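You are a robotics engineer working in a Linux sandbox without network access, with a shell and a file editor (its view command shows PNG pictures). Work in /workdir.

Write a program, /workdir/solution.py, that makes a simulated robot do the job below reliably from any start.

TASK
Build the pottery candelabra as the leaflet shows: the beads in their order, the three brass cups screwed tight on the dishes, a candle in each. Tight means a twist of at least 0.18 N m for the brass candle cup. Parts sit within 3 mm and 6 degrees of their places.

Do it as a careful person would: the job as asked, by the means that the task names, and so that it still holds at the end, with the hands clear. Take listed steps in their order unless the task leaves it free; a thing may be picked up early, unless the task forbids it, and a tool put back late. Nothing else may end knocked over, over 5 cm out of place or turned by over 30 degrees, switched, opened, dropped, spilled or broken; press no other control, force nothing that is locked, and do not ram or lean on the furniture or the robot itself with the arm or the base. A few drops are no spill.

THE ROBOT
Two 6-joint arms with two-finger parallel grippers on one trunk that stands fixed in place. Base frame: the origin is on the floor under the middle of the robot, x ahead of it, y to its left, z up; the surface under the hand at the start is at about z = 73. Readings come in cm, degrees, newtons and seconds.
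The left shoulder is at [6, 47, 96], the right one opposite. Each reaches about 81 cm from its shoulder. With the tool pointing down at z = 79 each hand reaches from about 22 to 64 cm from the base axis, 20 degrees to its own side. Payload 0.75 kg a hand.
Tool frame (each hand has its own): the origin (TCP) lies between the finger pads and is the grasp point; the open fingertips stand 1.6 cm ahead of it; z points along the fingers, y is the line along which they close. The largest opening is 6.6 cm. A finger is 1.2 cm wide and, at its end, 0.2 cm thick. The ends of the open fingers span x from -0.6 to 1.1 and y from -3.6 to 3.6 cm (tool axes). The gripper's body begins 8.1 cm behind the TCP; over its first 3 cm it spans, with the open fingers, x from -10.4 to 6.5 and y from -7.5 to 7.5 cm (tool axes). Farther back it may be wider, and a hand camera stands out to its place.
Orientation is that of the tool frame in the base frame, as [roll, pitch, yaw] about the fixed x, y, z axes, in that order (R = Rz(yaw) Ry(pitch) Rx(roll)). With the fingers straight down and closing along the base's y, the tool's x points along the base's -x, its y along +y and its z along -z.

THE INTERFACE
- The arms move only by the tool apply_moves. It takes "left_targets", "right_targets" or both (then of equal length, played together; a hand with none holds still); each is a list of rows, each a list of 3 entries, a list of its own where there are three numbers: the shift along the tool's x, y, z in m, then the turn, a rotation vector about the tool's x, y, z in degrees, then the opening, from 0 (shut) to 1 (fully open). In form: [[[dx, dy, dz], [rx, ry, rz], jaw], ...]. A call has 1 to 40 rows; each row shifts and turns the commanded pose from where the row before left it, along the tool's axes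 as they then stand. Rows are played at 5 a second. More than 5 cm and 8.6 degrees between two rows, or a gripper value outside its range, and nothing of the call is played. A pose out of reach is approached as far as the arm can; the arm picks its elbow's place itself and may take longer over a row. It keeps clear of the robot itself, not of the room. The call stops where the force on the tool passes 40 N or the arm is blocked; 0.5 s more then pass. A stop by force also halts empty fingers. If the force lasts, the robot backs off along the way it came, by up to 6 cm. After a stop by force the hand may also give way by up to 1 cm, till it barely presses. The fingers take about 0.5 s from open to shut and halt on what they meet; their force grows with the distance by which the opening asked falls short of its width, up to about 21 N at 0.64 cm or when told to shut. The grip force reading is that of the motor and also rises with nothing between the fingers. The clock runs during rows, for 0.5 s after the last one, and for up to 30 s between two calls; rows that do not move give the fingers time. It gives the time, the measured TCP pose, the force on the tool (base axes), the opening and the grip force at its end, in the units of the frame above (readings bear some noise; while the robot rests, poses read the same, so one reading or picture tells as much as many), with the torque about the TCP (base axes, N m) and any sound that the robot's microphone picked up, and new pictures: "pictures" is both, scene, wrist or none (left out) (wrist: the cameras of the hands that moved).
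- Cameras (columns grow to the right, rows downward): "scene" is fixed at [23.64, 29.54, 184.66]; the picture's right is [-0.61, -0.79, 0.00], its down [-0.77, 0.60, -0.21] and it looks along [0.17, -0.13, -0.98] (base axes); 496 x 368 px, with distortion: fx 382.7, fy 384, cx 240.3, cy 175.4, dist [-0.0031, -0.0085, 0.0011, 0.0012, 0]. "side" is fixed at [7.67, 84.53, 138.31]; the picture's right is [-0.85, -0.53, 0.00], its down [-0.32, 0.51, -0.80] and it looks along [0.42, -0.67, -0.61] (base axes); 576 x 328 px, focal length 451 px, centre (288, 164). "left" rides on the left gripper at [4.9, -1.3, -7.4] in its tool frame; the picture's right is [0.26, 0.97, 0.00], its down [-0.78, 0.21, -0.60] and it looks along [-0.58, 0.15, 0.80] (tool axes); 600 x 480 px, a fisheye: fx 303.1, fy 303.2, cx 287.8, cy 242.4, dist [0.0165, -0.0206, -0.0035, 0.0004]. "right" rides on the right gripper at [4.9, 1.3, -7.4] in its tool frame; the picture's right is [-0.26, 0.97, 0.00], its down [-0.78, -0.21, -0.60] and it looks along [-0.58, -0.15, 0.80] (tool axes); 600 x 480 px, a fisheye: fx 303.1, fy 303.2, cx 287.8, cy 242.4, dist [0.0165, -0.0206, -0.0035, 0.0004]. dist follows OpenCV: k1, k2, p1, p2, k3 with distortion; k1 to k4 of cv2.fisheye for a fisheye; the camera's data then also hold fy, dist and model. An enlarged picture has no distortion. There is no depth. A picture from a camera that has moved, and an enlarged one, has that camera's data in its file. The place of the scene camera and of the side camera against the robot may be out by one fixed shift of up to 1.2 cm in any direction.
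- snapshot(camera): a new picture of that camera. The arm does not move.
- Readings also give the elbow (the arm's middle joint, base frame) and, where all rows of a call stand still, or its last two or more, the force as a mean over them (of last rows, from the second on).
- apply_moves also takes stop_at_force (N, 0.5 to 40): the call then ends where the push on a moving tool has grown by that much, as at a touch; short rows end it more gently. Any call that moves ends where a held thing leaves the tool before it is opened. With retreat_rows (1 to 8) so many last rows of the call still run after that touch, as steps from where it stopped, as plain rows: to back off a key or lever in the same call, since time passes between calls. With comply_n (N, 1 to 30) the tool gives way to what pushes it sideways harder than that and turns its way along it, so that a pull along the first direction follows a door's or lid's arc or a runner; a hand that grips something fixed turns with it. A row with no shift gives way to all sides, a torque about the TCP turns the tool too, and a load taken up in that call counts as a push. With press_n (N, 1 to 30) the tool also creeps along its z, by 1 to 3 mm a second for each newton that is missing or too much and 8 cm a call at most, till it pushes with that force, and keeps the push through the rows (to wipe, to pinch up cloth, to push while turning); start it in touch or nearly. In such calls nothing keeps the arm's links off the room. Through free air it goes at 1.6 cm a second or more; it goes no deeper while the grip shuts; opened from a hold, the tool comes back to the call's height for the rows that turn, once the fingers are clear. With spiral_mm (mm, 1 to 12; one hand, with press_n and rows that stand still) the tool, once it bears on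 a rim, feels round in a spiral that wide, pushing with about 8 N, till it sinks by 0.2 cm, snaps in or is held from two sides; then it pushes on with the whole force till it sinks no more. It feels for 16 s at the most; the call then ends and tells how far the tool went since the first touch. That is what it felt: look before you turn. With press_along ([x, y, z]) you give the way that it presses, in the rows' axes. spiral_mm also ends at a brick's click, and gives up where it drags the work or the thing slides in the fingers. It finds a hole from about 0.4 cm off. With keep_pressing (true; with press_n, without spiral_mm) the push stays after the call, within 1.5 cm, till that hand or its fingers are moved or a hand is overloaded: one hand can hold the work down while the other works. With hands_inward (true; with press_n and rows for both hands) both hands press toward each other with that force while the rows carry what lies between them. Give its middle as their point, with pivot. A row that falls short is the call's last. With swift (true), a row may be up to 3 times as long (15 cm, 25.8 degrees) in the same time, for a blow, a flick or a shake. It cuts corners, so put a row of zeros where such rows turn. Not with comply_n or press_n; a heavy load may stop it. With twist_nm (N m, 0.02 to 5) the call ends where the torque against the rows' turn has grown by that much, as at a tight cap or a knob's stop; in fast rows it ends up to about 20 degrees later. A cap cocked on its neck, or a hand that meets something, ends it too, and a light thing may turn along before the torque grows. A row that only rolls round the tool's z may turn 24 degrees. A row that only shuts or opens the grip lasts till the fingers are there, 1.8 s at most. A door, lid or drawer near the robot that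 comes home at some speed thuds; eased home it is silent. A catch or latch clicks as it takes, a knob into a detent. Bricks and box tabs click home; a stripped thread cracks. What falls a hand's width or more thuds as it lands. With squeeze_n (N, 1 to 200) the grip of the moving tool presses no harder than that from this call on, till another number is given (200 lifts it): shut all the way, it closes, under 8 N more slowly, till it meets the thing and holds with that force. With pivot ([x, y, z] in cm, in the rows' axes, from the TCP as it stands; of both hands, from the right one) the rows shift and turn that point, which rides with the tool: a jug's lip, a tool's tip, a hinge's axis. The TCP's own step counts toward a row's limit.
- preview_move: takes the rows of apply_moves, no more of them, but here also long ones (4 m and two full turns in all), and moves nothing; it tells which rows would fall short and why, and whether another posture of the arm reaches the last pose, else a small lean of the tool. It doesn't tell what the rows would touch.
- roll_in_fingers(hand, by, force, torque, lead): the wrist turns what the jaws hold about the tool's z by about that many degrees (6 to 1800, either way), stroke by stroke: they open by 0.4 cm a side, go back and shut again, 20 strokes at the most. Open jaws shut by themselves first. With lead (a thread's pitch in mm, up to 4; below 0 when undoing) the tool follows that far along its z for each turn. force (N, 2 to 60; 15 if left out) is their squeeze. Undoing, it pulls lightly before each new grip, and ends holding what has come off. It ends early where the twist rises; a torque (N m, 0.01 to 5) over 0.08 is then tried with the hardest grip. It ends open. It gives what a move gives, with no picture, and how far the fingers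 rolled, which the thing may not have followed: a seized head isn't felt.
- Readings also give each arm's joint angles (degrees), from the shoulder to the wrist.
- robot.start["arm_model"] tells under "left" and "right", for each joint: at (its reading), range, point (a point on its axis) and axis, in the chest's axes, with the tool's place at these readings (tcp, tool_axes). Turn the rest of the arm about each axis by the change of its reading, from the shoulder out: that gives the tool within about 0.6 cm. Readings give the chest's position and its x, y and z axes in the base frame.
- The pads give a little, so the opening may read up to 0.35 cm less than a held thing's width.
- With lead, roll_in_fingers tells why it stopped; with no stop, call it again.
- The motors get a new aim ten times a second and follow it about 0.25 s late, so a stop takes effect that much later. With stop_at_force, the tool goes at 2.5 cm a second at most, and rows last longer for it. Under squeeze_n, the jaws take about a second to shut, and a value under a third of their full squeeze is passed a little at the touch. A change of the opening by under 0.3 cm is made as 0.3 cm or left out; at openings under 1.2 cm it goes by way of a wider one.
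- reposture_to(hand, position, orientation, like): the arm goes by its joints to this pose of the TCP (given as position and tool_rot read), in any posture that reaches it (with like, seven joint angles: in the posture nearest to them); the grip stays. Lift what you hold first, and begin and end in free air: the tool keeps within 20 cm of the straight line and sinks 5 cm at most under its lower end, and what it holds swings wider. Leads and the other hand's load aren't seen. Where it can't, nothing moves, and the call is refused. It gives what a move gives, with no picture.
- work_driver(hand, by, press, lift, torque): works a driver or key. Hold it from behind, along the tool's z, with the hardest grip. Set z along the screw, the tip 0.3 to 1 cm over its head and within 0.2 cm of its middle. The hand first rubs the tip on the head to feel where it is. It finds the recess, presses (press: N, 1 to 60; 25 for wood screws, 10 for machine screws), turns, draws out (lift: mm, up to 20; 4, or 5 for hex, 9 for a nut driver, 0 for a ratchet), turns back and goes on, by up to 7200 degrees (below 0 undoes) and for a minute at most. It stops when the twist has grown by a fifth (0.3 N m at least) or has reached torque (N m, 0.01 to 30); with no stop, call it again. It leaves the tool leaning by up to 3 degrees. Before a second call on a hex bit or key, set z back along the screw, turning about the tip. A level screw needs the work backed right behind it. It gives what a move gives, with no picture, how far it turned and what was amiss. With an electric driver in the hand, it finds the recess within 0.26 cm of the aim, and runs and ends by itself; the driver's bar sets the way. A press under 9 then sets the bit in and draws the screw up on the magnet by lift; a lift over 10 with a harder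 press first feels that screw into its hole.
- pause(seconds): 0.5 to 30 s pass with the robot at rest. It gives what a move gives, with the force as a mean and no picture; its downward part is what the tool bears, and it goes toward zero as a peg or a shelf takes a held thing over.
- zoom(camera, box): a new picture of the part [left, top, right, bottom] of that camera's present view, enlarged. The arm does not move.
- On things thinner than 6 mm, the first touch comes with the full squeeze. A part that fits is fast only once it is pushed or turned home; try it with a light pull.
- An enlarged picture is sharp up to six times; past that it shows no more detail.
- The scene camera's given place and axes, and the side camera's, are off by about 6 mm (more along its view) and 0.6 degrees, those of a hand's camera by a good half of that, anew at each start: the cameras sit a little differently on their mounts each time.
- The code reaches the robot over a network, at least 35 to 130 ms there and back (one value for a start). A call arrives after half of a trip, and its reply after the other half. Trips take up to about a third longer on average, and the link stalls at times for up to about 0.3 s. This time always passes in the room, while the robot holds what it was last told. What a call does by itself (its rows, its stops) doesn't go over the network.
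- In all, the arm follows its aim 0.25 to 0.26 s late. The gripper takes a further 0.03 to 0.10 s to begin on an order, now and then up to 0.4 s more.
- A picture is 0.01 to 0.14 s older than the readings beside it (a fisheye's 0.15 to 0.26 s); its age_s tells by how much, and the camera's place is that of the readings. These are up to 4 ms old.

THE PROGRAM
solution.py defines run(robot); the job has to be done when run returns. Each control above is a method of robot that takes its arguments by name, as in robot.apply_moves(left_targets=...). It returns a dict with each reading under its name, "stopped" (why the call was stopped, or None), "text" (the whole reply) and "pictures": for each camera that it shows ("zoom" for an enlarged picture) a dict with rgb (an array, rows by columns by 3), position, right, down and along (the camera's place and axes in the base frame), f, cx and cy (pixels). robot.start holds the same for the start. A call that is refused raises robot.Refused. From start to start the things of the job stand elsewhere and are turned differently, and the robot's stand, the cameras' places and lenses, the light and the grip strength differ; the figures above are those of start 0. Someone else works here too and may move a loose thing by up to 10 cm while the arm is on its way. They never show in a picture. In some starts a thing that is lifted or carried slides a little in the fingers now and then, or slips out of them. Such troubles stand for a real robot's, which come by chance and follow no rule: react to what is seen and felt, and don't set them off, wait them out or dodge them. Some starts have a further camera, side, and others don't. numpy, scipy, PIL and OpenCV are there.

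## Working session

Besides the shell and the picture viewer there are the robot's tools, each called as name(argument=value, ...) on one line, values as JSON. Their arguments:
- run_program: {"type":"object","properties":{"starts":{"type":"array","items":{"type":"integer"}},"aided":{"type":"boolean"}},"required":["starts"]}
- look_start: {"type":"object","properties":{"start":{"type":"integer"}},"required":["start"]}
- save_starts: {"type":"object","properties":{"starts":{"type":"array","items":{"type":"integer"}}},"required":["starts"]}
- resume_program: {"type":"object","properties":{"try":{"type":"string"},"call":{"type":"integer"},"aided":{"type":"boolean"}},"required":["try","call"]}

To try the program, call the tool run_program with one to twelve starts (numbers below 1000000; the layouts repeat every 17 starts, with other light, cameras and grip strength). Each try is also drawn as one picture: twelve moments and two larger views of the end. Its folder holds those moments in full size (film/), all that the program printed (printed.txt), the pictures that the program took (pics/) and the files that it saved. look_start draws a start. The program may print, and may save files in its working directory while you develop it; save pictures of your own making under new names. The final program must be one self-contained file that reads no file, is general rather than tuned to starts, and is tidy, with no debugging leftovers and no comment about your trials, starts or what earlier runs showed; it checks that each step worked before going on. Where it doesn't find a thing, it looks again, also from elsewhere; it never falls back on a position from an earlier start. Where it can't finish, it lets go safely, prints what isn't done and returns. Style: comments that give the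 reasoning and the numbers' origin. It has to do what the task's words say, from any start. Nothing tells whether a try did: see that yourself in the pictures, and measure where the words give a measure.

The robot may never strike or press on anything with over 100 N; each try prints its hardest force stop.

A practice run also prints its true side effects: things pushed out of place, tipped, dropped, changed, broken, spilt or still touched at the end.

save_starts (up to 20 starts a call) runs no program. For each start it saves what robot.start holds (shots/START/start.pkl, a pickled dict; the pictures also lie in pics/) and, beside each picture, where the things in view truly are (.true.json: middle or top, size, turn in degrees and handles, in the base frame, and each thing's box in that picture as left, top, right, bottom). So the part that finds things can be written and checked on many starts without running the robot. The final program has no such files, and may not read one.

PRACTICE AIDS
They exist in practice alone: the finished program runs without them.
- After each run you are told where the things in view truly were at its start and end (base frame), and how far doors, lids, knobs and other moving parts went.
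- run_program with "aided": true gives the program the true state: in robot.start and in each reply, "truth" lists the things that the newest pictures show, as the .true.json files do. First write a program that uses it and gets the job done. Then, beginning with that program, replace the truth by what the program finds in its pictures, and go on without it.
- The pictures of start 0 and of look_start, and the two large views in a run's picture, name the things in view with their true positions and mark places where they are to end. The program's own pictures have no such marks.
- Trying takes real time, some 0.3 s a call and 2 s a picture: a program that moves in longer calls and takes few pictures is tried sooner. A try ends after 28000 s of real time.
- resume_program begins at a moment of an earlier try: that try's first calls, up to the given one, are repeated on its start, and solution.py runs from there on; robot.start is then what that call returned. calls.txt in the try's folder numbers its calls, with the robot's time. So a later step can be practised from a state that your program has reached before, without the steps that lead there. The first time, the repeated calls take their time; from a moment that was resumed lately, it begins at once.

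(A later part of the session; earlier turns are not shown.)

run_program(starts=[8500,8501,8502,8503,8505,8506,8507,8509,8511,8512,8514,8516])

```text
start 8500: the program ran to its end; ended at 1064 s after 598 calls; force stops 0; side effects: none; picture: runs/039_start8500/film.png
truly, at the start (base frame, cm): candelabra base middle [36.3, 5.6, 80.0], turned 51.0 degrees; diamond bead middle [47.7, 29.6, 75.1], turned 99.0 degrees; ball bead middle [32.9, -24.7, 74.6], turned -77.0 degrees; disc bead middle [50.6, 41.4, 74.6], turned -59.0 degrees; drip dish middle [50.5, -17.6, 74.5], turned 66.0 degrees; beeswax candle middle [58.6, 22.0, 77.3], turned 146.0 degrees; ball bead middle [32.8, 42.3, 74.6], turned -167.0 degrees; disc bead middle [59.6, -8.9, 74.6], turned 114.0 degrees; barrel bead middle [47.5, 49.1, 76.4], turned 17.0 degrees; drip dish middle [60.5, -23.5, 74.5], turned -90.0 degrees; beeswax candle middle [59.4, 13.3, 77.3], turned -156.0 degrees; diamond bead middle [58.1, -35.3, 74.2], turned 105.0 degrees; ball bead middle [68.5, 19.8, 75.5], turned -30.0 degrees; disc bead middle [24.0, -13.5, 73.7], turned -58.0 degrees; drip dish middle [68.5, 48.9, 74.5], turned -1.0 degrees; beeswax candle middle [59.8, 32.5, 77.3], turned 62.0 degrees
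truly, at the end (base frame, cm): candelabra base middle [34.2, 2.5, 80.0], turned 47.0 degrees; diamond bead middle [27.5, -4.7, 76.3], turned 23.0 degrees; ball bead middle [34.3, 2.5, 77.1], turned 115.0 degrees; disc bead middle [27.4, -4.8, 81.4], turned -161.0 degrees; drip dish middle [34.0, 2.5, 85.8], turned -171.0 degrees; beeswax candle middle [33.8, 2.3, 90.2], turned 113.0 degrees; ball bead middle [27.4, -4.7, 79.1], turned 53.0 degrees; disc bead middle [34.2, 2.5, 79.4], turned 138.0 degrees; barrel bead middle [34.1, 2.5, 82.6], turned -54.0 degrees; drip dish middle [40.9, 9.8, 83.6], turned -46.0 degrees; beeswax candle middle [27.1, -4.9, 87.2], turned 168.0 degrees; diamond bead middle [41.2, 9.8, 77.1], turned -161.0 degrees; ball bead middle [41.1, 9.8, 79.9], turned -104.0 degrees; disc bead middle [41.0, 9.7, 82.2], turned -112.0 degrees; drip dish middle [27.2, -4.8, 82.8], turned -69.0 degrees; beeswax candle middle [40.8, 9.7, 88.0], turned 29.0 degrees
The cup on rod 1 has taken a twist of 0.25 N m.
The cup on rod 3 has taken a twist of 0.28 N m.
The cup on rod 2 has taken a twist of 0.26 N m.
The candelabra is built.

start 8501: the program ran to its end; ended at 1104 s after 599 calls; force stops 0; side effects: none; picture: runs/039_start8501/film.png
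truly, at the start (base frame, cm): candelabra base middle [49.8, 1.6, 80.3], turned -96.0 degrees; diamond bead middle [45.4, 21.0, 75.1], turned -81.0 degrees; ball bead middle [44.2, -19.1, 75.5], turned 93.0 degrees; disc bead middle [52.6, 31.8, 74.6], turned 33.0 degrees; drip dish middle [28.0, -18.5, 73.6], turned 168.0 degrees; beeswax candle middle [62.5, 3.6, 77.3], turned -63.0 degrees; ball bead middle [43.2, 51.3, 74.6], turned -49.0 degrees; disc bead middle [67.7, -13.6, 74.6], turned -148.0 degrees; barrel bead middle [46.0, 27.3, 76.4], turned -177.0 degrees; drip dish middle [53.3, -29.3, 74.5], turned -137.0 degrees; beeswax candle middle [59.9, -3.3, 77.3], turned 151.0 degrees; diamond bead middle [57.3, -41.0, 74.6], turned -62.0 degrees; ball bead middle [63.3, 8.5, 75.5], turned -10.0 degrees; disc bead middle [61.6, -30.7, 74.6], turned 81.0 degrees; drip dish middle [70.9, 26.8, 74.5], turned -100.0 degrees; beeswax candle middle [68.7, 34.4, 77.3], turned -96.0 degrees
truly, at the end (base frame, cm): candelabra base middle [30.8, 2.4, 79.9], turned -122.0 degrees; diamond bead middle [36.2, 10.9, 77.0], turned -57.0 degrees; ball bead middle [25.4, -6.0, 79.2], turned 161.0 degrees; disc bead middle [25.3, -6.0, 81.5], turned -99.0 degrees; drip dish middle [30.4, 2.4, 85.7], turned 140.0 degrees; beeswax candle middle [25.0, -6.1, 87.3], turned -106.0 degrees; ball bead middle [36.1, 10.8, 79.8], turned -104.0 degrees; disc bead middle [30.9, 2.4, 79.4], turned -32.0 degrees; barrel bead middle [30.6, 2.4, 82.6], turned 150.0 degrees; drip dish middle [25.2, -6.1, 82.8], turned -82.0 degrees; beeswax candle middle [35.7, 10.9, 87.8], turned 171.0 degrees; diamond bead middle [25.6, -6.1, 76.4], turned -37.0 degrees; ball bead middle [30.9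, 2.3, 77.1], turned -106.0 degrees; disc bead middle [36.0, 10.8, 82.0], turned 134.0 degrees; drip dish middle [35.8, 10.8, 83.4], turned 87.0 degrees; beeswax candle middle [30.3, 2.4, 90.1], turned -145.0 degrees
Trouble while trying to put a cup on rod 1: stopped in row 7 (left hand): the held thing left the tool.
The cup on rod 1 has taken a twist of 0.28 N m.
The cup on rod 3 has taken a twist of 0.26 N m.
The cup on rod 2 has taken a twist of 0.28 N m.
The candelabra is built.

start 8502: the program ran to its end; ended at 1105 s after 616 calls; force stops 0; side effects: none; picture: runs/039_start8502/film.png
truly, at the start (base frame, cm): candelabra base middle [48.0, 0.0, 80.3], turned -90.0 degrees; diamond bead middle [35.0, 4.8, 74.2], turned -111.0 degrees; ball bead middle [60.4, -45.9, 74.6], turned 93.0 degrees; disc bead middle [50.4, 36.8, 74.6], turned -139.0 degrees; drip dish middle [52.2, -31.0, 74.5], turned -7.0 degrees; beeswax candle middle [68.5, 9.2, 77.3], turned 20.0 degrees; ball bead middle [28.7, 29.8, 74.6], turned 81.0 degrees; disc bead middle [58.4, -3.2, 74.6], turned 95.0 degrees; barrel bead middle [33.2, 43.8, 75.5], turned -70.0 degrees; drip dish middle [62.0, -29.2, 74.5], turned -141.0 degrees; beeswax candle middle [55.2, -17.2, 77.3], turned 10.0 degrees; diamond bead middle [47.9, -21.6, 75.1], turned 85.0 degrees; ball bead middle [62.0, 8.3, 75.5], turned -133.0 degrees; disc bead middle [25.7, -35.8, 73.7], turned 57.0 degrees; drip dish middle [72.9, 27.3, 74.3], turned -53.0 degrees; beeswax candle middle [61.1, 28.1, 77.3], turned 131.0 degrees
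truly, at the end (base frame, cm): candelabra base middle [31.3, 2.1, 79.4], turned -77.0 degrees; diamond bead middle [29.0, 11.8, 76.2], turned -91.0 degrees; ball bead middle [33.6, -7.6, 79.0], turned 146.0 degrees; disc bead middle [33.6, -7.6, 81.3], turned 171.0 degrees; drip dish middle [33.5, -7.6, 82.6], turned 18.0 degrees; beeswax candle middle [29.1, 11.8, 87.1], turned -116.0 degrees; ball bead middle [29.2, 11.9, 79.0], turned 151.0 degrees; disc bead middle [31.2, 2.1, 78.9], turned 127.0 degrees; barrel bead middle [31.3, 2.0, 82.1], turned 135.0 degrees; drip dish middle [29.2, 11.9, 82.6], turned -91.0 degrees; beeswax candle middle [31.3, 2.1, 89.7], turned 43.0 degrees; diamond bead middle [33.4, -7.7, 76.2], turned 98.0 degrees; ball bead middle [31.3, 2.0, 76.6], turned -89.0 degrees; disc bead middle [29.1, 11.9, 81.3], turned -13.0 degrees; drip dish middle [31.4, 2.0, 85.2], turned 86.0 degrees; beeswax candle middle [33.5, -7.7, 87.1], turned 84.0 degrees
Trouble while trying to bring the base within reach: the diamond is no longer where it was.
The cup on rod 1 has taken a twist of 0.25 N m.
The cup on rod 3 has taken a twist of 0.25 N m.
The cup on rod 2 has taken a twist of 0.26 N m.
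The candelabra is built.

start 8503: the program ran to its end; ended at 1134 s after 610 calls; force stops 0; side effects: none; picture: runs/039_start8503/film.png
truly, at the start (base frame, cm): candelabra base middle [44.1, 2.2, 80.2], turned -5.0 degrees; diamond bead middle [35.8, 20.3, 74.4], turned 14.0 degrees; ball bead middle [29.2, -43.4, 74.6], turned -120.0 degrees; disc bead middle [67.2, 28.8, 74.6], turned -9.0 degrees; drip dish middle [51.1, -25.2, 74.5], turned -27.0 degrees; beeswax candle middle [59.9, 15.4, 77.3], turned 71.0 degrees; ball bead middle [42.4, 46.2, 74.6], turned 167.0 degrees; disc bead middle [59.7, -14.7, 74.6], turned 120.0 degrees; barrel bead middle [44.7, 33.1, 76.4], turned -179.0 degrees; drip dish middle [60.3, -44.6, 73.6], turned -26.0 degrees; beeswax candle middle [57.8, -8.4, 77.3], turned 160.0 degrees; diamond bead middle [28.2, -17.5, 74.2], turned -144.0 degrees; ball bead middle [65.3, 11.2, 75.5], turned 2.0 degrees; disc bead middle [44.5, -43.6, 73.7], turned -86.0 degrees; drip dish middle [69.1, 36.9, 74.5], turned 71.0 degrees; beeswax candle middle [64.4, 22.9, 77.3], turned -142.0 degrees
truly, at the end (base frame, cm): candelabra base middle [35.7, 11.0, 80.1], turned -9.0 degrees; diamond bead middle [45.7, 9.4, 77.3], turned -30.0 degrees; ball bead middle [25.9, 12.5, 79.1], turned -151.0 degrees; disc bead middle [35.7, 11.0, 79.5], turned -26.0 degrees; drip dish middle [45.4, 9.4, 83.7], turned -70.0 degrees; beeswax candle middle [35.3, 11.0, 90.3], turned 39.0 degrees; ball bead middle [35.9, 11.0, 77.2], turned 155.0 degrees; disc bead middle [25.7, 12.5, 81.4], turned 147.0 degrees; barrel bead middle [35.6, 11.0, 82.7], turned 148.0 degrees; drip dish middle [35.3, 11.0, 85.8], turned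 90.0 degrees; beeswax candle middle [25.5, 12.5, 87.2], turned -164.0 degrees; diamond bead middle [26.0, 12.5, 76.3], turned -167.0 degrees; ball bead middle [45.6, 9.4, 80.1], turned -112.0 degrees; disc bead middle [45.4, 9.4, 82.4], turned 71.0 degrees; drip dish middle [25.7, 12.4, 82.7], turned 7.0 degrees; beeswax candle middle [45.2, 9.4, 88.2], turned -164.0 degrees
The cup on rod 1 has taken a twist of 0.27 N m.
The cup on rod 3 has taken a twist of 0.27 N m.
The cup on rod 2 has taken a twist of 0.26 N m.
The candelabra is built.

start 8505: the program ran to its end; ended at 1139 s after 619 calls; force stops 0; side effects: none; picture: runs/039_start8505/film.png
truly, at the start (base frame, cm): candelabra base middle [41.5, 14.3, 80.1], turned -63.0 degrees; diamond bead middle [43.0, 33.5, 74.7], turned 39.0 degrees; ball bead middle [49.2, -15.1, 75.5], turned -17.0 degrees; disc bead middle [76.2, 42.2, 74.6], turned -65.0 degrees; drip dish middle [65.3, -11.4, 74.5], turned -57.0 degrees; beeswax candle middle [71.0, 15.0, 77.3], turned 56.0 degrees; ball bead middle [31.3, 52.1, 74.6], turned -26.0 degrees; disc bead middle [66.8, 7.6, 74.6], turned 43.0 degrees; barrel bead middle [40.4, 44.7, 74.7], turned 90.0 degrees; drip dish middle [38.0, -6.5, 73.6], turned 167.0 degrees; beeswax candle middle [58.8, 22.4, 77.3], turned -109.0 degrees; diamond bead middle [57.1, -12.7, 75.1], turned 3.0 degrees; ball bead middle [69.0, 24.1, 75.5], turned 56.0 degrees; disc bead middle [58.7, -21.7, 74.6], turned -158.0 degrees; drip dish middle [61.3, 49.5, 74.5], turned 4.0 degrees; beeswax candle middle [55.4, 48.1, 77.3], turned -115.0 degrees
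truly, at the end (base frame, cm): candelabra base middle [30.8, 6.5, 79.4], turned -76.0 degrees; diamond bead middle [28.4, 16.2, 76.2], turned 133.0 degrees; ball bead middle [33.3, -3.2, 79.0], turned 5.0 degrees; disc bead middle [28.5, 16.2, 81.3], turned 159.0 degrees; drip dish middle [28.3, 16.1, 82.6], turned 141.0 degrees; beeswax candle middle [28.4, 16.1, 87.1], turned 110.0 degrees; ball bead middle [28.5, 16.1, 79.0], turned -2.0 degrees; disc bead middle [30.8, 6.5, 78.9], turned -92.0 degrees; barrel bead middle [30.9, 6.4, 82.1], turned -119.0 degrees; drip dish middle [33.3, -3.3, 82.6], turned 146.0 degrees; beeswax candle middle [33.3, -3.3, 87.1], turned -144.0 degrees; diamond bead middle [33.2, -3.2, 76.2], turned 27.0 degrees; ball bead middle [30.8, 6.5, 76.6], turned -51.0 degrees; disc bead middle [33.3, -3.3, 81.3], turned -126.0 degrees; drip dish middle [30.8, 6.5, 85.2], turned -37.0 degrees; beeswax candle middle [30.9, 6.5, 89.7], turned -175.0 degrees
Trouble while trying to bring the base within reach: the dish is no longer where it was.
The cup on rod 1 has taken a twist of 0.26 N m.
The cup on rod 3 has taken a twist of 0.26 N m.
The cup on rod 2 has taken a twist of 0.28 N m.
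The candelabra is built.

start 8506: the program ran to its end; ended at 1093 s after 601 calls; force stops 0; side effects: none; picture: runs/039_start8506/film.png
truly, at the start (base frame, cm): candelabra base middle [48.0, 10.0, 80.3], turned -90.0 degrees; diamond bead middle [37.8, 14.7, 74.6], turned -64.0 degrees; ball bead middle [28.9, -7.5, 74.6], turned -29.0 degrees; disc bead middle [50.8, 39.6, 74.6], turned -2.0 degrees; drip dish middle [49.4, -14.1, 74.5], turned -67.0 degrees; beeswax candle middle [55.5, 19.1, 77.3], turned -119.0 degrees; ball bead middle [30.6, 35.0, 74.6], turned -105.0 degrees; disc bead middle [61.4, 11.1, 74.6], turned 110.0 degrees; barrel bead middle [39.3, 45.6, 76.4], turned 92.0 degrees; drip dish middle [60.6, -26.6, 74.5], turned 83.0 degrees; beeswax candle middle [69.8, 13.0, 77.3], turned -110.0 degrees; diamond bead middle [32.0, -22.6, 74.2], turned -180.0 degrees; ball bead middle [62.4, 20.2, 75.5], turned -46.0 degrees; disc bead middle [57.9, -36.4, 73.7], turned 134.0 degrees; drip dish middle [65.6, 47.6, 74.5], turned -48.0 degrees; beeswax candle middle [58.9, 36.9, 77.3], turned 72.0 degrees
truly, at the end (base frame, cm): candelabra base middle [28.9, 10.4, 79.4], turned -103.0 degrees; diamond bead middle [31.3, 20.2, 76.2], turned 162.0 degrees; ball bead middle [29.0, 10.5, 76.6], turned -50.0 degrees; disc bead middle [28.9, 10.5, 78.9], turned -81.0 degrees; drip dish middle [29.0, 10.4, 85.2], turned -36.0 degrees; beeswax candle middle [26.7, 0.7, 87.1], turned -153.0 degrees; ball bead middle [31.2, 20.3, 79.0], turned -66.0 degrees; disc bead middle [31.2, 20.2, 81.3], turned -74.0 degrees; barrel bead middle [28.9, 10.5, 82.1], turned 6.0 degrees; drip dish middle [26.7, 0.6, 82.6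], turned 133.0 degrees; beeswax candle middle [31.3, 20.2, 87.1], turned 141.0 degrees; diamond bead middle [26.7, 0.7, 76.2], turned -16.0 degrees; ball bead middle [26.7, 0.6, 79.0], turned -127.0 degrees; disc bead middle [26.7, 0.6, 81.3], turned -169.0 degrees; drip dish middle [31.2, 20.3, 82.6], turned -86.0 degrees; beeswax candle middle [28.9, 10.4, 89.7], turned 25.0 degrees
The cup on rod 1 has taken a twist of 0.29 N m.
The cup on rod 3 has taken a twist of 0.25 N m.
Trouble while trying to put a cup on rod 2: stopped in row 6 (right hand): the held thing left the tool.
The cup on rod 2 has taken a twist of 0.27 N m.
The candelabra is built.

start 8507: the program ran to its end; ended at 1145 s after 622 calls; force stops 0; side effects: none; picture: runs/039_start8507/film.png
truly, at the start (base frame, cm): candelabra base middle [48.0, -10.0, 80.3], turned -90.0 degrees; diamond bead middle [38.0, -8.1, 74.7], turned 46.0 degrees; ball bead middle [34.2, -42.3, 74.6], turned 134.0 degrees; disc bead middle [52.0, 17.0, 74.6], turned -90.0 degrees; drip dish middle [45.0, -33.2, 74.5], turned -57.0 degrees; beeswax candle middle [69.1, 7.1, 77.3], turned 153.0 degrees; ball bead middle [32.3, 18.6, 74.6], turned -134.0 degrees; disc bead middle [56.5, 1.1, 74.6], turned 176.0 degrees; barrel bead middle [42.8, 20.3, 76.4], turned -103.0 degrees; drip dish middle [60.5, -43.5, 74.5], turned -90.0 degrees; beeswax candle middle [57.7, -16.5, 77.3], turned -174.0 degrees; diamond bead middle [48.2, -56.5, 74.2], turned 155.0 degrees; ball bead middle [64.5, -12.1, 75.5], turned -91.0 degrees; disc bead middle [40.3, -57.2, 73.7], turned 124.0 degrees; drip dish middle [59.4, 19.5, 74.5], turned 92.0 degrees; beeswax candle middle [50.1, 26.4, 77.3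], turned 93.0 degrees
truly, at the end (base frame, cm): candelabra base middle [30.3, -2.5, 79.4], turned -100.0 degrees; diamond bead middle [28.7, -12.3, 76.2], turned 81.0 degrees; ball bead middle [30.3, -2.5, 76.6], turned -24.0 degrees; disc bead middle [28.7, -12.3, 81.3], turned -166.0 degrees; drip dish middle [30.3, -2.5, 85.2], turned 14.0 degrees; beeswax candle middle [32.0, 7.5, 87.1], turned -129.0 degrees; ball bead middle [32.0, 7.3, 79.0], turned -133.0 degrees; disc bead middle [30.3, -2.5, 78.9], turned -84.0 degrees; barrel bead middle [30.4, -2.4, 82.1], turned -130.0 degrees; drip dish middle [28.7, -12.3, 82.6], turned -38.0 degrees; beeswax candle middle [30.3, -2.4, 89.7], turned -144.0 degrees; diamond bead middle [31.9, 7.3, 76.2], turned -97.0 degrees; ball bead middle [28.7, -12.3, 79.0], turned 45.0 degrees; disc bead middle [32.0, 7.4, 81.3], turned -124.0 degrees; drip dish middle [32.0, 7.4, 82.6], turned 41.0 degrees; beeswax candle middle [28.7, -12.3, 87.1], turned 51.0 degrees
Trouble while trying to put a ball on rod 3: the ball is no longer where it was.
The cup on rod 1 has taken a twist of 0.25 N m.
The cup on rod 3 has taken a twist of 0.28 N m.
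The cup on rod 2 has taken a twist of 0.28 N m.
The candelabra is built.

start 8509: the program ran to its end; ended at 987 s after 562 calls; force stops 0; side effects: none; picture: runs/039_start8509/film.png
truly, at the start (base frame, cm): candelabra base middle [34.5, 5.7, 79.9], turned -100.0 degrees; diamond bead middle [43.2, 28.1, 75.1], turned -88.0 degrees; ball bead middle [39.6, -20.2, 75.5], turned -87.0 degrees; disc bead middle [60.1, 45.6, 74.4], turned 112.0 degrees; drip dish middle [49.6, -28.6, 74.5], turned -1.0 degrees; beeswax candle middle [63.2, 15.0, 77.3], turned -134.0 degrees; ball bead middle [35.5, 30.5, 74.6], turned 39.0 degrees; disc bead middle [58.1, 4.5, 74.6], turned -94.0 degrees; barrel bead middle [46.0, 36.3, 76.4], turned 90.0 degrees; drip dish middle [58.5, -39.9, 73.6], turned 73.0 degrees; beeswax candle middle [58.7, 18.0, 77.3], turned 63.0 degrees; diamond bead middle [41.8, -13.8, 75.1], turned -33.0 degrees; ball bead middle [52.9, 17.7, 75.5], turned 67.0 degrees; disc bead middle [37.8, -28.5, 74.3], turned -112.0 degrees; drip dish middle [70.1, 40.0, 74.5], turned -168.0 degrees; beeswax candle middle [53.1, 41.0, 77.3], turned -136.0 degrees
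truly, at the end (base frame, cm): candelabra base middle [29.9, 1.5, 79.4], turned -100.0 degrees; diamond bead middle [31.8, 11.4, 76.2], turned -113.0 degrees; ball bead middle [28.1, -8.3, 79.0], turned -74.0 degrees; disc bead middle [31.7, 11.2, 81.3], turned 129.0 degrees; drip dish middle [29.9, 1.5, 85.2], turned 39.0 degrees; beeswax candle middle [31.8, 11.3, 87.1], turned -159.0 degrees; ball bead middle [31.8, 11.2, 79.0], turned 24.0 degrees; disc bead middle [30.0, 1.5, 78.9], turned -107.0 degrees; barrel bead middle [30.0, 1.5, 82.1], turned 44.0 degrees; drip dish middle [28.2, -8.4, 82.6], turned 116.0 degrees; beeswax candle middle [28.1, -8.4, 87.1], turned 24.0 degrees; diamond bead middle [28.1, -8.4, 76.2], turned 4.0 degrees; ball bead middle [29.9, 1.5, 76.6], turned 28.0 degrees; disc bead middle [28.1, -8.4, 81.3], turned -62.0 degrees; drip dish middle [31.7, 11.4, 82.6], turned 152.0 degrees; beeswax candle middle [29.9, 1.4, 89.7], turned 171.0 degrees
The cup on rod 1 has taken a twist of 0.25 N m.
The cup on rod 3 has taken a twist of 0.26 N m.
The cup on rod 2 has taken a twist of 0.29 N m.
The candelabra is built.

start 8511: the program ran to its end; ended at 1182 s after 670 calls; force stops 0; side effects: none; picture: runs/039_start8511/film.png
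truly, at the start (base frame, cm): candelabra base middle [48.0, 0.0, 80.3], turned -90.0 degrees; diamond bead middle [37.8, 1.8, 74.6], turned 95.0 degrees; ball bead middle [41.1, -18.3, 75.5], turned 165.0 degrees; disc bead middle [53.4, 33.0, 74.6], turned 15.0 degrees; drip dish middle [37.0, -28.7, 74.1], turned -1.0 degrees; beeswax candle middle [61.6, -6.3, 77.3], turned 156.0 degrees; ball bead middle [41.4, 46.4, 74.6], turned -31.0 degrees; disc bead middle [57.7, -16.6, 74.6], turned 60.0 degrees; barrel bead middle [40.6, 29.5, 76.4], turned -63.0 degrees; drip dish middle [60.5, -33.5, 74.5], turned -90.0 degrees; beeswax candle middle [61.0, 3.9, 77.3], turned -74.0 degrees; diamond bead middle [46.6, -33.5, 75.1], turned 53.0 degrees; ball bead middle [57.3, -1.0, 75.5], turned 172.0 degrees; disc bead middle [51.4, -44.8, 73.7], turned 118.0 degrees; drip dish middle [66.5, 38.6, 74.5], turned -132.0 degrees; beeswax candle middle [59.4, 37.3, 77.3], turned -177.0 degrees
truly, at the end (base frame, cm): candelabra base middle [28.0, 2.0, 79.4], turned -109.0 degrees; diamond bead middle [31.3, 11.5, 76.2], turned -30.0 degrees; ball bead middle [31.3, 11.5, 79.0], turned 143.0 degrees; disc bead middle [28.0, 2.0, 78.9], turned -31.0 degrees; drip dish middle [24.8, -7.4, 82.6], turned 61.0 degrees; beeswax candle middle [31.3, 11.5, 87.1], turned -174.0 degrees; ball bead middle [24.8, -7.4, 79.0], turned -160.0 degrees; disc bead middle [31.3, 11.5, 81.3], turned 77.0 degrees; barrel bead middle [28.0, 2.1, 82.1], turned -110.0 degrees; drip dish middle [31.3, 11.4, 82.6], turned 23.0 degrees; beeswax candle middle [24.8, -7.5, 87.1], turned -105.0 degrees; diamond bead middle [24.8, -7.4, 76.2], turned 159.0 degrees; ball bead middle [28.0,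 2.0, 76.6], turned -61.0 degrees; disc bead middle [24.7, -7.4, 81.3], turned -109.0 degrees; drip dish middle [28.0, 2.0, 85.2], turned -172.0 degrees; beeswax candle middle [28.1, 2.0, 89.7], turned 131.0 degrees
The cup on rod 1 has taken a twist of 0.26 N m.
Trouble while trying to put a cup on rod 3: stopped in row 5 (right hand): the held thing left the tool.
The cup on rod 3 has taken a twist of 0.26 N m.
The cup on rod 2 has taken a twist of 0.26 N m.
The candelabra is built.

start 8512: the program ran to its end; ended at 1214 s after 685 calls; force stops 0; side effects: none; picture: runs/039_start8512/film.png
truly, at the start (base frame, cm): candelabra base middle [41.0, 4.2, 80.0], turned -43.0 degrees; diamond bead middle [55.0, 22.9, 75.1], turned -3.0 degrees; ball bead middle [35.5, -28.8, 74.6], turned -42.0 degrees; disc bead middle [60.1, 31.6, 74.6], turned 44.0 degrees; drip dish middle [59.1, -35.3, 74.5], turned -103.0 degrees; beeswax candle middle [62.8, 17.9, 77.3], turned -35.0 degrees; ball bead middle [38.5, 40.7, 74.6], turned -123.0 degrees; disc bead middle [60.9, -2.6, 74.6], turned -93.0 degrees; barrel bead middle [41.5, 30.4, 75.5], turned 50.0 degrees; drip dish middle [36.1, -15.1, 73.6], turned 116.0 degrees; beeswax candle middle [66.8, -3.0, 77.3], turned 60.0 degrees; diamond bead middle [49.0, -14.5, 75.1], turned -90.0 degrees; ball bead middle [68.2, 18.5, 75.5], turned -93.0 degrees; disc bead middle [50.8, -33.7, 74.6], turned 178.0 degrees; drip dish middle [58.9, 42.8, 74.5], turned -27.0 degrees; beeswax candle middle [74.6, 33.5, 77.3], turned 2.0 degrees
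truly, at the end (base frame, cm): candelabra base middle [33.0, 11.0, 79.8], turned -43.0 degrees; diamond bead middle [25.7, 17.8, 76.3], turned -120.0 degrees; ball bead middle [33.1, 11.0, 76.9], turned 98.0 degrees; disc bead middle [40.2, 4.2, 81.9], turned -15.0 degrees; drip dish middle [32.7, 11.0, 85.6], turned -4.0 degrees; beeswax candle middle [32.7, 10.9, 90.0], turned -63.0 degrees; ball bead middle [25.6, 17.8, 79.1], turned -141.0 degrees; disc bead middle [33.0, 11.0, 79.2], turned -56.0 degrees; barrel bead middle [32.9, 11.1, 82.4], turned 22.0 degrees; drip dish middle [40.1, 4.2, 83.2], turned 49.0 degrees; beeswax candle middle [25.4, 17.8, 87.2], turned 86.0 degrees; diamond bead middle [40.4, 4.2, 76.8], turned -72.0 degrees; ball bead middle [40.3, 4.1, 79.6], turned 149.0 degrees; disc bead middle [25.6, 17.8, 81.4], turned -27.0 degrees; drip dish middle [25.5, 17.8, 82.7], turned -79.0 degrees; beeswax candle middle [40.1, 4.2, 87.7], turned -50.0 degrees
Trouble while trying to put a diamond on rod 1: stopped in row 7 (left hand): the held thing left the tool.
Trouble while trying to put a disc on rod 1: stopped in row 6 (left hand): the held thing left the tool.
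The cup on rod 1 has taken a twist of 0.26 N m.
The cup on rod 3 has taken a twist of 0.26 N m.
The cup on rod 2 has taken a twist of 0.28 N m.
The candelabra is built.

start 8514: the program ran to its end; ended at 1218 s after 648 calls; force stops 0; side effects: none; picture: runs/039_start8514/film.png
truly, at the start (base frame, cm): candelabra base middle [41.1, 14.6, 80.2], turned 0.0 degrees; diamond bead middle [29.6, 1.8, 74.2], turned 121.0 degrees; ball bead middle [30.8, -12.4, 74.6], turned -93.0 degrees; disc bead middle [64.8, 48.8, 74.6], turned -131.0 degrees; drip dish middle [50.1, -30.7, 74.3], turned -156.0 degrees; beeswax candle middle [66.4, 2.5, 77.3], turned -103.0 degrees; ball bead middle [32.7, 39.3, 74.6], turned -10.0 degrees; disc bead middle [58.9, 2.6, 74.6], turned -78.0 degrees; barrel bead middle [44.3, 41.5, 76.4], turned 112.0 degrees; drip dish middle [61.5, -23.9, 74.5], turned 124.0 degrees; beeswax candle middle [54.2, -11.5, 77.3], turned -98.0 degrees; diamond bead middle [59.6, -13.1, 75.1], turned 11.0 degrees; ball bead middle [65.0, 11.9, 75.5], turned -23.0 degrees; disc bead middle [40.6, -22.7, 74.6], turned -78.0 degrees; drip dish middle [54.8, 46.7, 74.5], turned -31.0 degrees; beeswax candle middle [67.3, 36.6, 77.3], turned -11.0 degrees
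truly, at the end (base frame, cm): candelabra base middle [35.0, 11.2, 80.0], turned 0.0 degrees; diamond bead middle [25.1, 11.3, 76.3], turned 60.0 degrees; ball bead middle [24.9, 11.3, 79.1], turned -178.0 degrees; disc bead middle [24.9, 11.3, 81.4], turned 138.0 degrees; drip dish middle [34.8, 11.3, 85.8], turned 178.0 degrees; beeswax candle middle [24.6, 11.3, 87.2], turned 155.0 degrees; ball bead middle [45.0, 11.3, 80.0], turned -128.0 degrees; disc bead middle [35.0, 11.3, 79.4], turned 31.0 degrees; barrel bead middle [34.8, 11.2, 82.6], turned 78.0 degrees; drip dish middle [44.8, 11.2, 83.6], turned 146.0 degrees; beeswax candle middle [34.5, 11.2, 90.2], turned -171.0 degrees; diamond bead middle [45.0, 11.2, 77.2], turned 7.0 degrees; ball bead middle [35.0, 11.2, 77.1], turned 78.0 degrees; disc bead middle [44.8, 11.2, 82.3], turned -168.0 degrees; drip dish middle [24.7, 11.2, 82.7], turned 9.0 degrees; beeswax candle middle [44.6, 11.2, 88.0], turned -44.0 degrees
The cup on rod 1 has taken a twist of 0.24 N m.
The cup on rod 3 has taken a twist of 0.25 N m.
The cup on rod 2 has taken a twist of 0.26 N m.
The candelabra is built.

start 8516: the program ran to its end; ended at 955 s after 540 calls; force stops 0; side effects: none; picture: runs/039_start8516/film.png
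truly, at the start (base frame, cm): candelabra base middle [43.5, 0.7, 80.3], turned -83.0 degrees; diamond bead middle [39.3, 19.3, 75.1], turned 113.0 degrees; ball bead middle [34.9, -21.4, 74.6], turned -70.0 degrees; disc bead middle [54.5, 24.6, 74.6], turned -177.0 degrees; drip dish middle [59.8, -31.1, 74.5], turned 92.0 degrees; beeswax candle middle [54.3, 7.4, 77.3], turned 86.0 degrees; ball bead middle [48.5, 35.7, 75.5], turned 161.0 degrees; disc bead middle [57.2, 0.7, 74.6], turned 68.0 degrees; barrel bead middle [42.2, 37.6, 76.4], turned -102.0 degrees; drip dish middle [44.3, -36.8, 74.5], turned -104.0 degrees; beeswax candle middle [52.3, -20.3, 77.3], turned -176.0 degrees; diamond bead middle [28.4, -30.9, 74.2], turned 177.0 degrees; ball bead middle [62.4, 10.7, 75.5], turned -27.0 degrees; disc bead middle [27.7, -39.7, 73.7], turned 16.0 degrees; drip dish middle [56.0, 40.8, 74.3], turned 2.0 degrees; beeswax candle middle [54.1, 35.4, 77.3], turned -5.0 degrees
truly, at the end (base frame, cm): candelabra base middle [30.7, 2.3, 79.4], turned -106.0 degrees; diamond bead middle [33.4, 12.0, 76.2], turned 111.0 degrees; ball bead middle [28.1, -7.4, 79.0], turned -107.0 degrees; disc bead middle [33.4, 11.9, 81.3], turned 148.0 degrees; drip dish middle [28.1, -7.3, 82.6], turned 136.0 degrees; beeswax candle middle [33.4, 12.0, 87.1], turned 94.0 degrees; ball bead middle [33.4, 11.9, 79.0], turned 123.0 degrees; disc bead middle [30.7, 2.4, 78.9], turned 169.0 degrees; barrel bead middle [30.7, 2.3, 82.1], turned -143.0 degrees; drip dish middle [30.6, 2.3, 85.2], turned 95.0 degrees; beeswax candle middle [28.1, -7.3, 87.1], turned -146.0 degrees; diamond bead middle [28.1, -7.4, 76.2], turned 121.0 degrees; ball bead middle [30.8, 2.4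, 76.6], turned 26.0 degrees; disc bead middle [28.1, -7.3, 81.3], turned 180.0 degrees; drip dish middle [33.4, 12.0, 82.6], turned 40.0 degrees; beeswax candle middle [30.8, 2.3, 89.7], turned -52.0 degrees
Trouble while trying to put a ball on rod 3: the ball is no longer where it was.
The cup on rod 1 has taken a twist of 0.28 N m.
The cup on rod 3 has taken a twist of 0.27 N m.
The cup on rod 2 has taken a twist of 0.25 N m.
The candelabra is built.
```

```bash
cd /workdir; cmp solution.py runs/039_start8516/solution.py && echo "solution.py is the file that was run"; grep -n -i "trial\|start [0-9]\|run 0\|debug\|TODO\|open(" solution.py; python - <<'EOF'
import glob,cv2,numpy as np,sys
sys.path.insert(0,'dev')
ims=[]
for s in (8500,8501,8502,8503,8505,8506,8507,8509,8511,8512,8514,8516):
    fs=[f for f in sorted(glob.glob(f'runs/039_start{s}/pics/*.png')) if 'left' in f or 'right' in f]
    a=cv2.resize(cv2.imread(glob.glob(f'runs/039_start{s}/film/11_*')[0]),(324,240))
    b=cv2.resize(cv2.imread(fs[-2]),(300,240))
    im=np.hstack([a,b]); cv2.putText(im,str(s),(4,18),0,.6,(255,255,255),2); ims.append(im)
cv2.imwrite('v/end039.png',np.vstack([np.hstack(ims[i:i+3]) for i in range(0,12,3)]))
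EOF
```

```text
solution.py is the file that was run
```

View /workdir/v/end039.png

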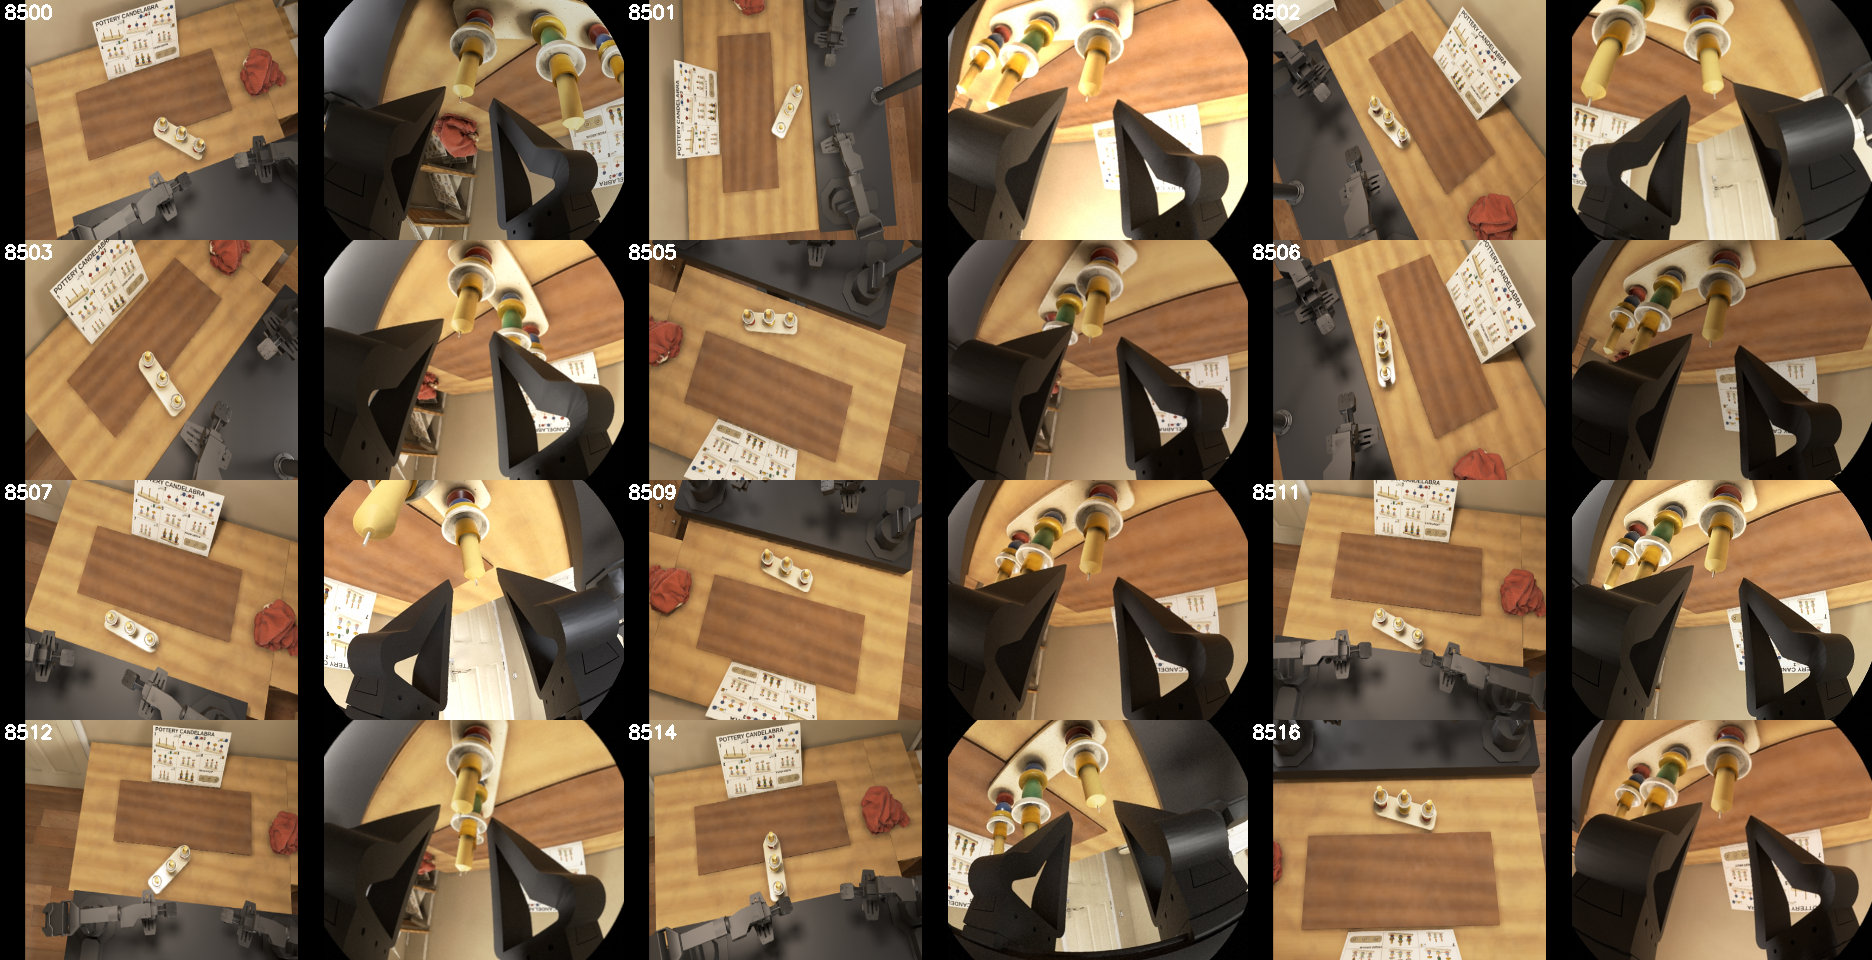

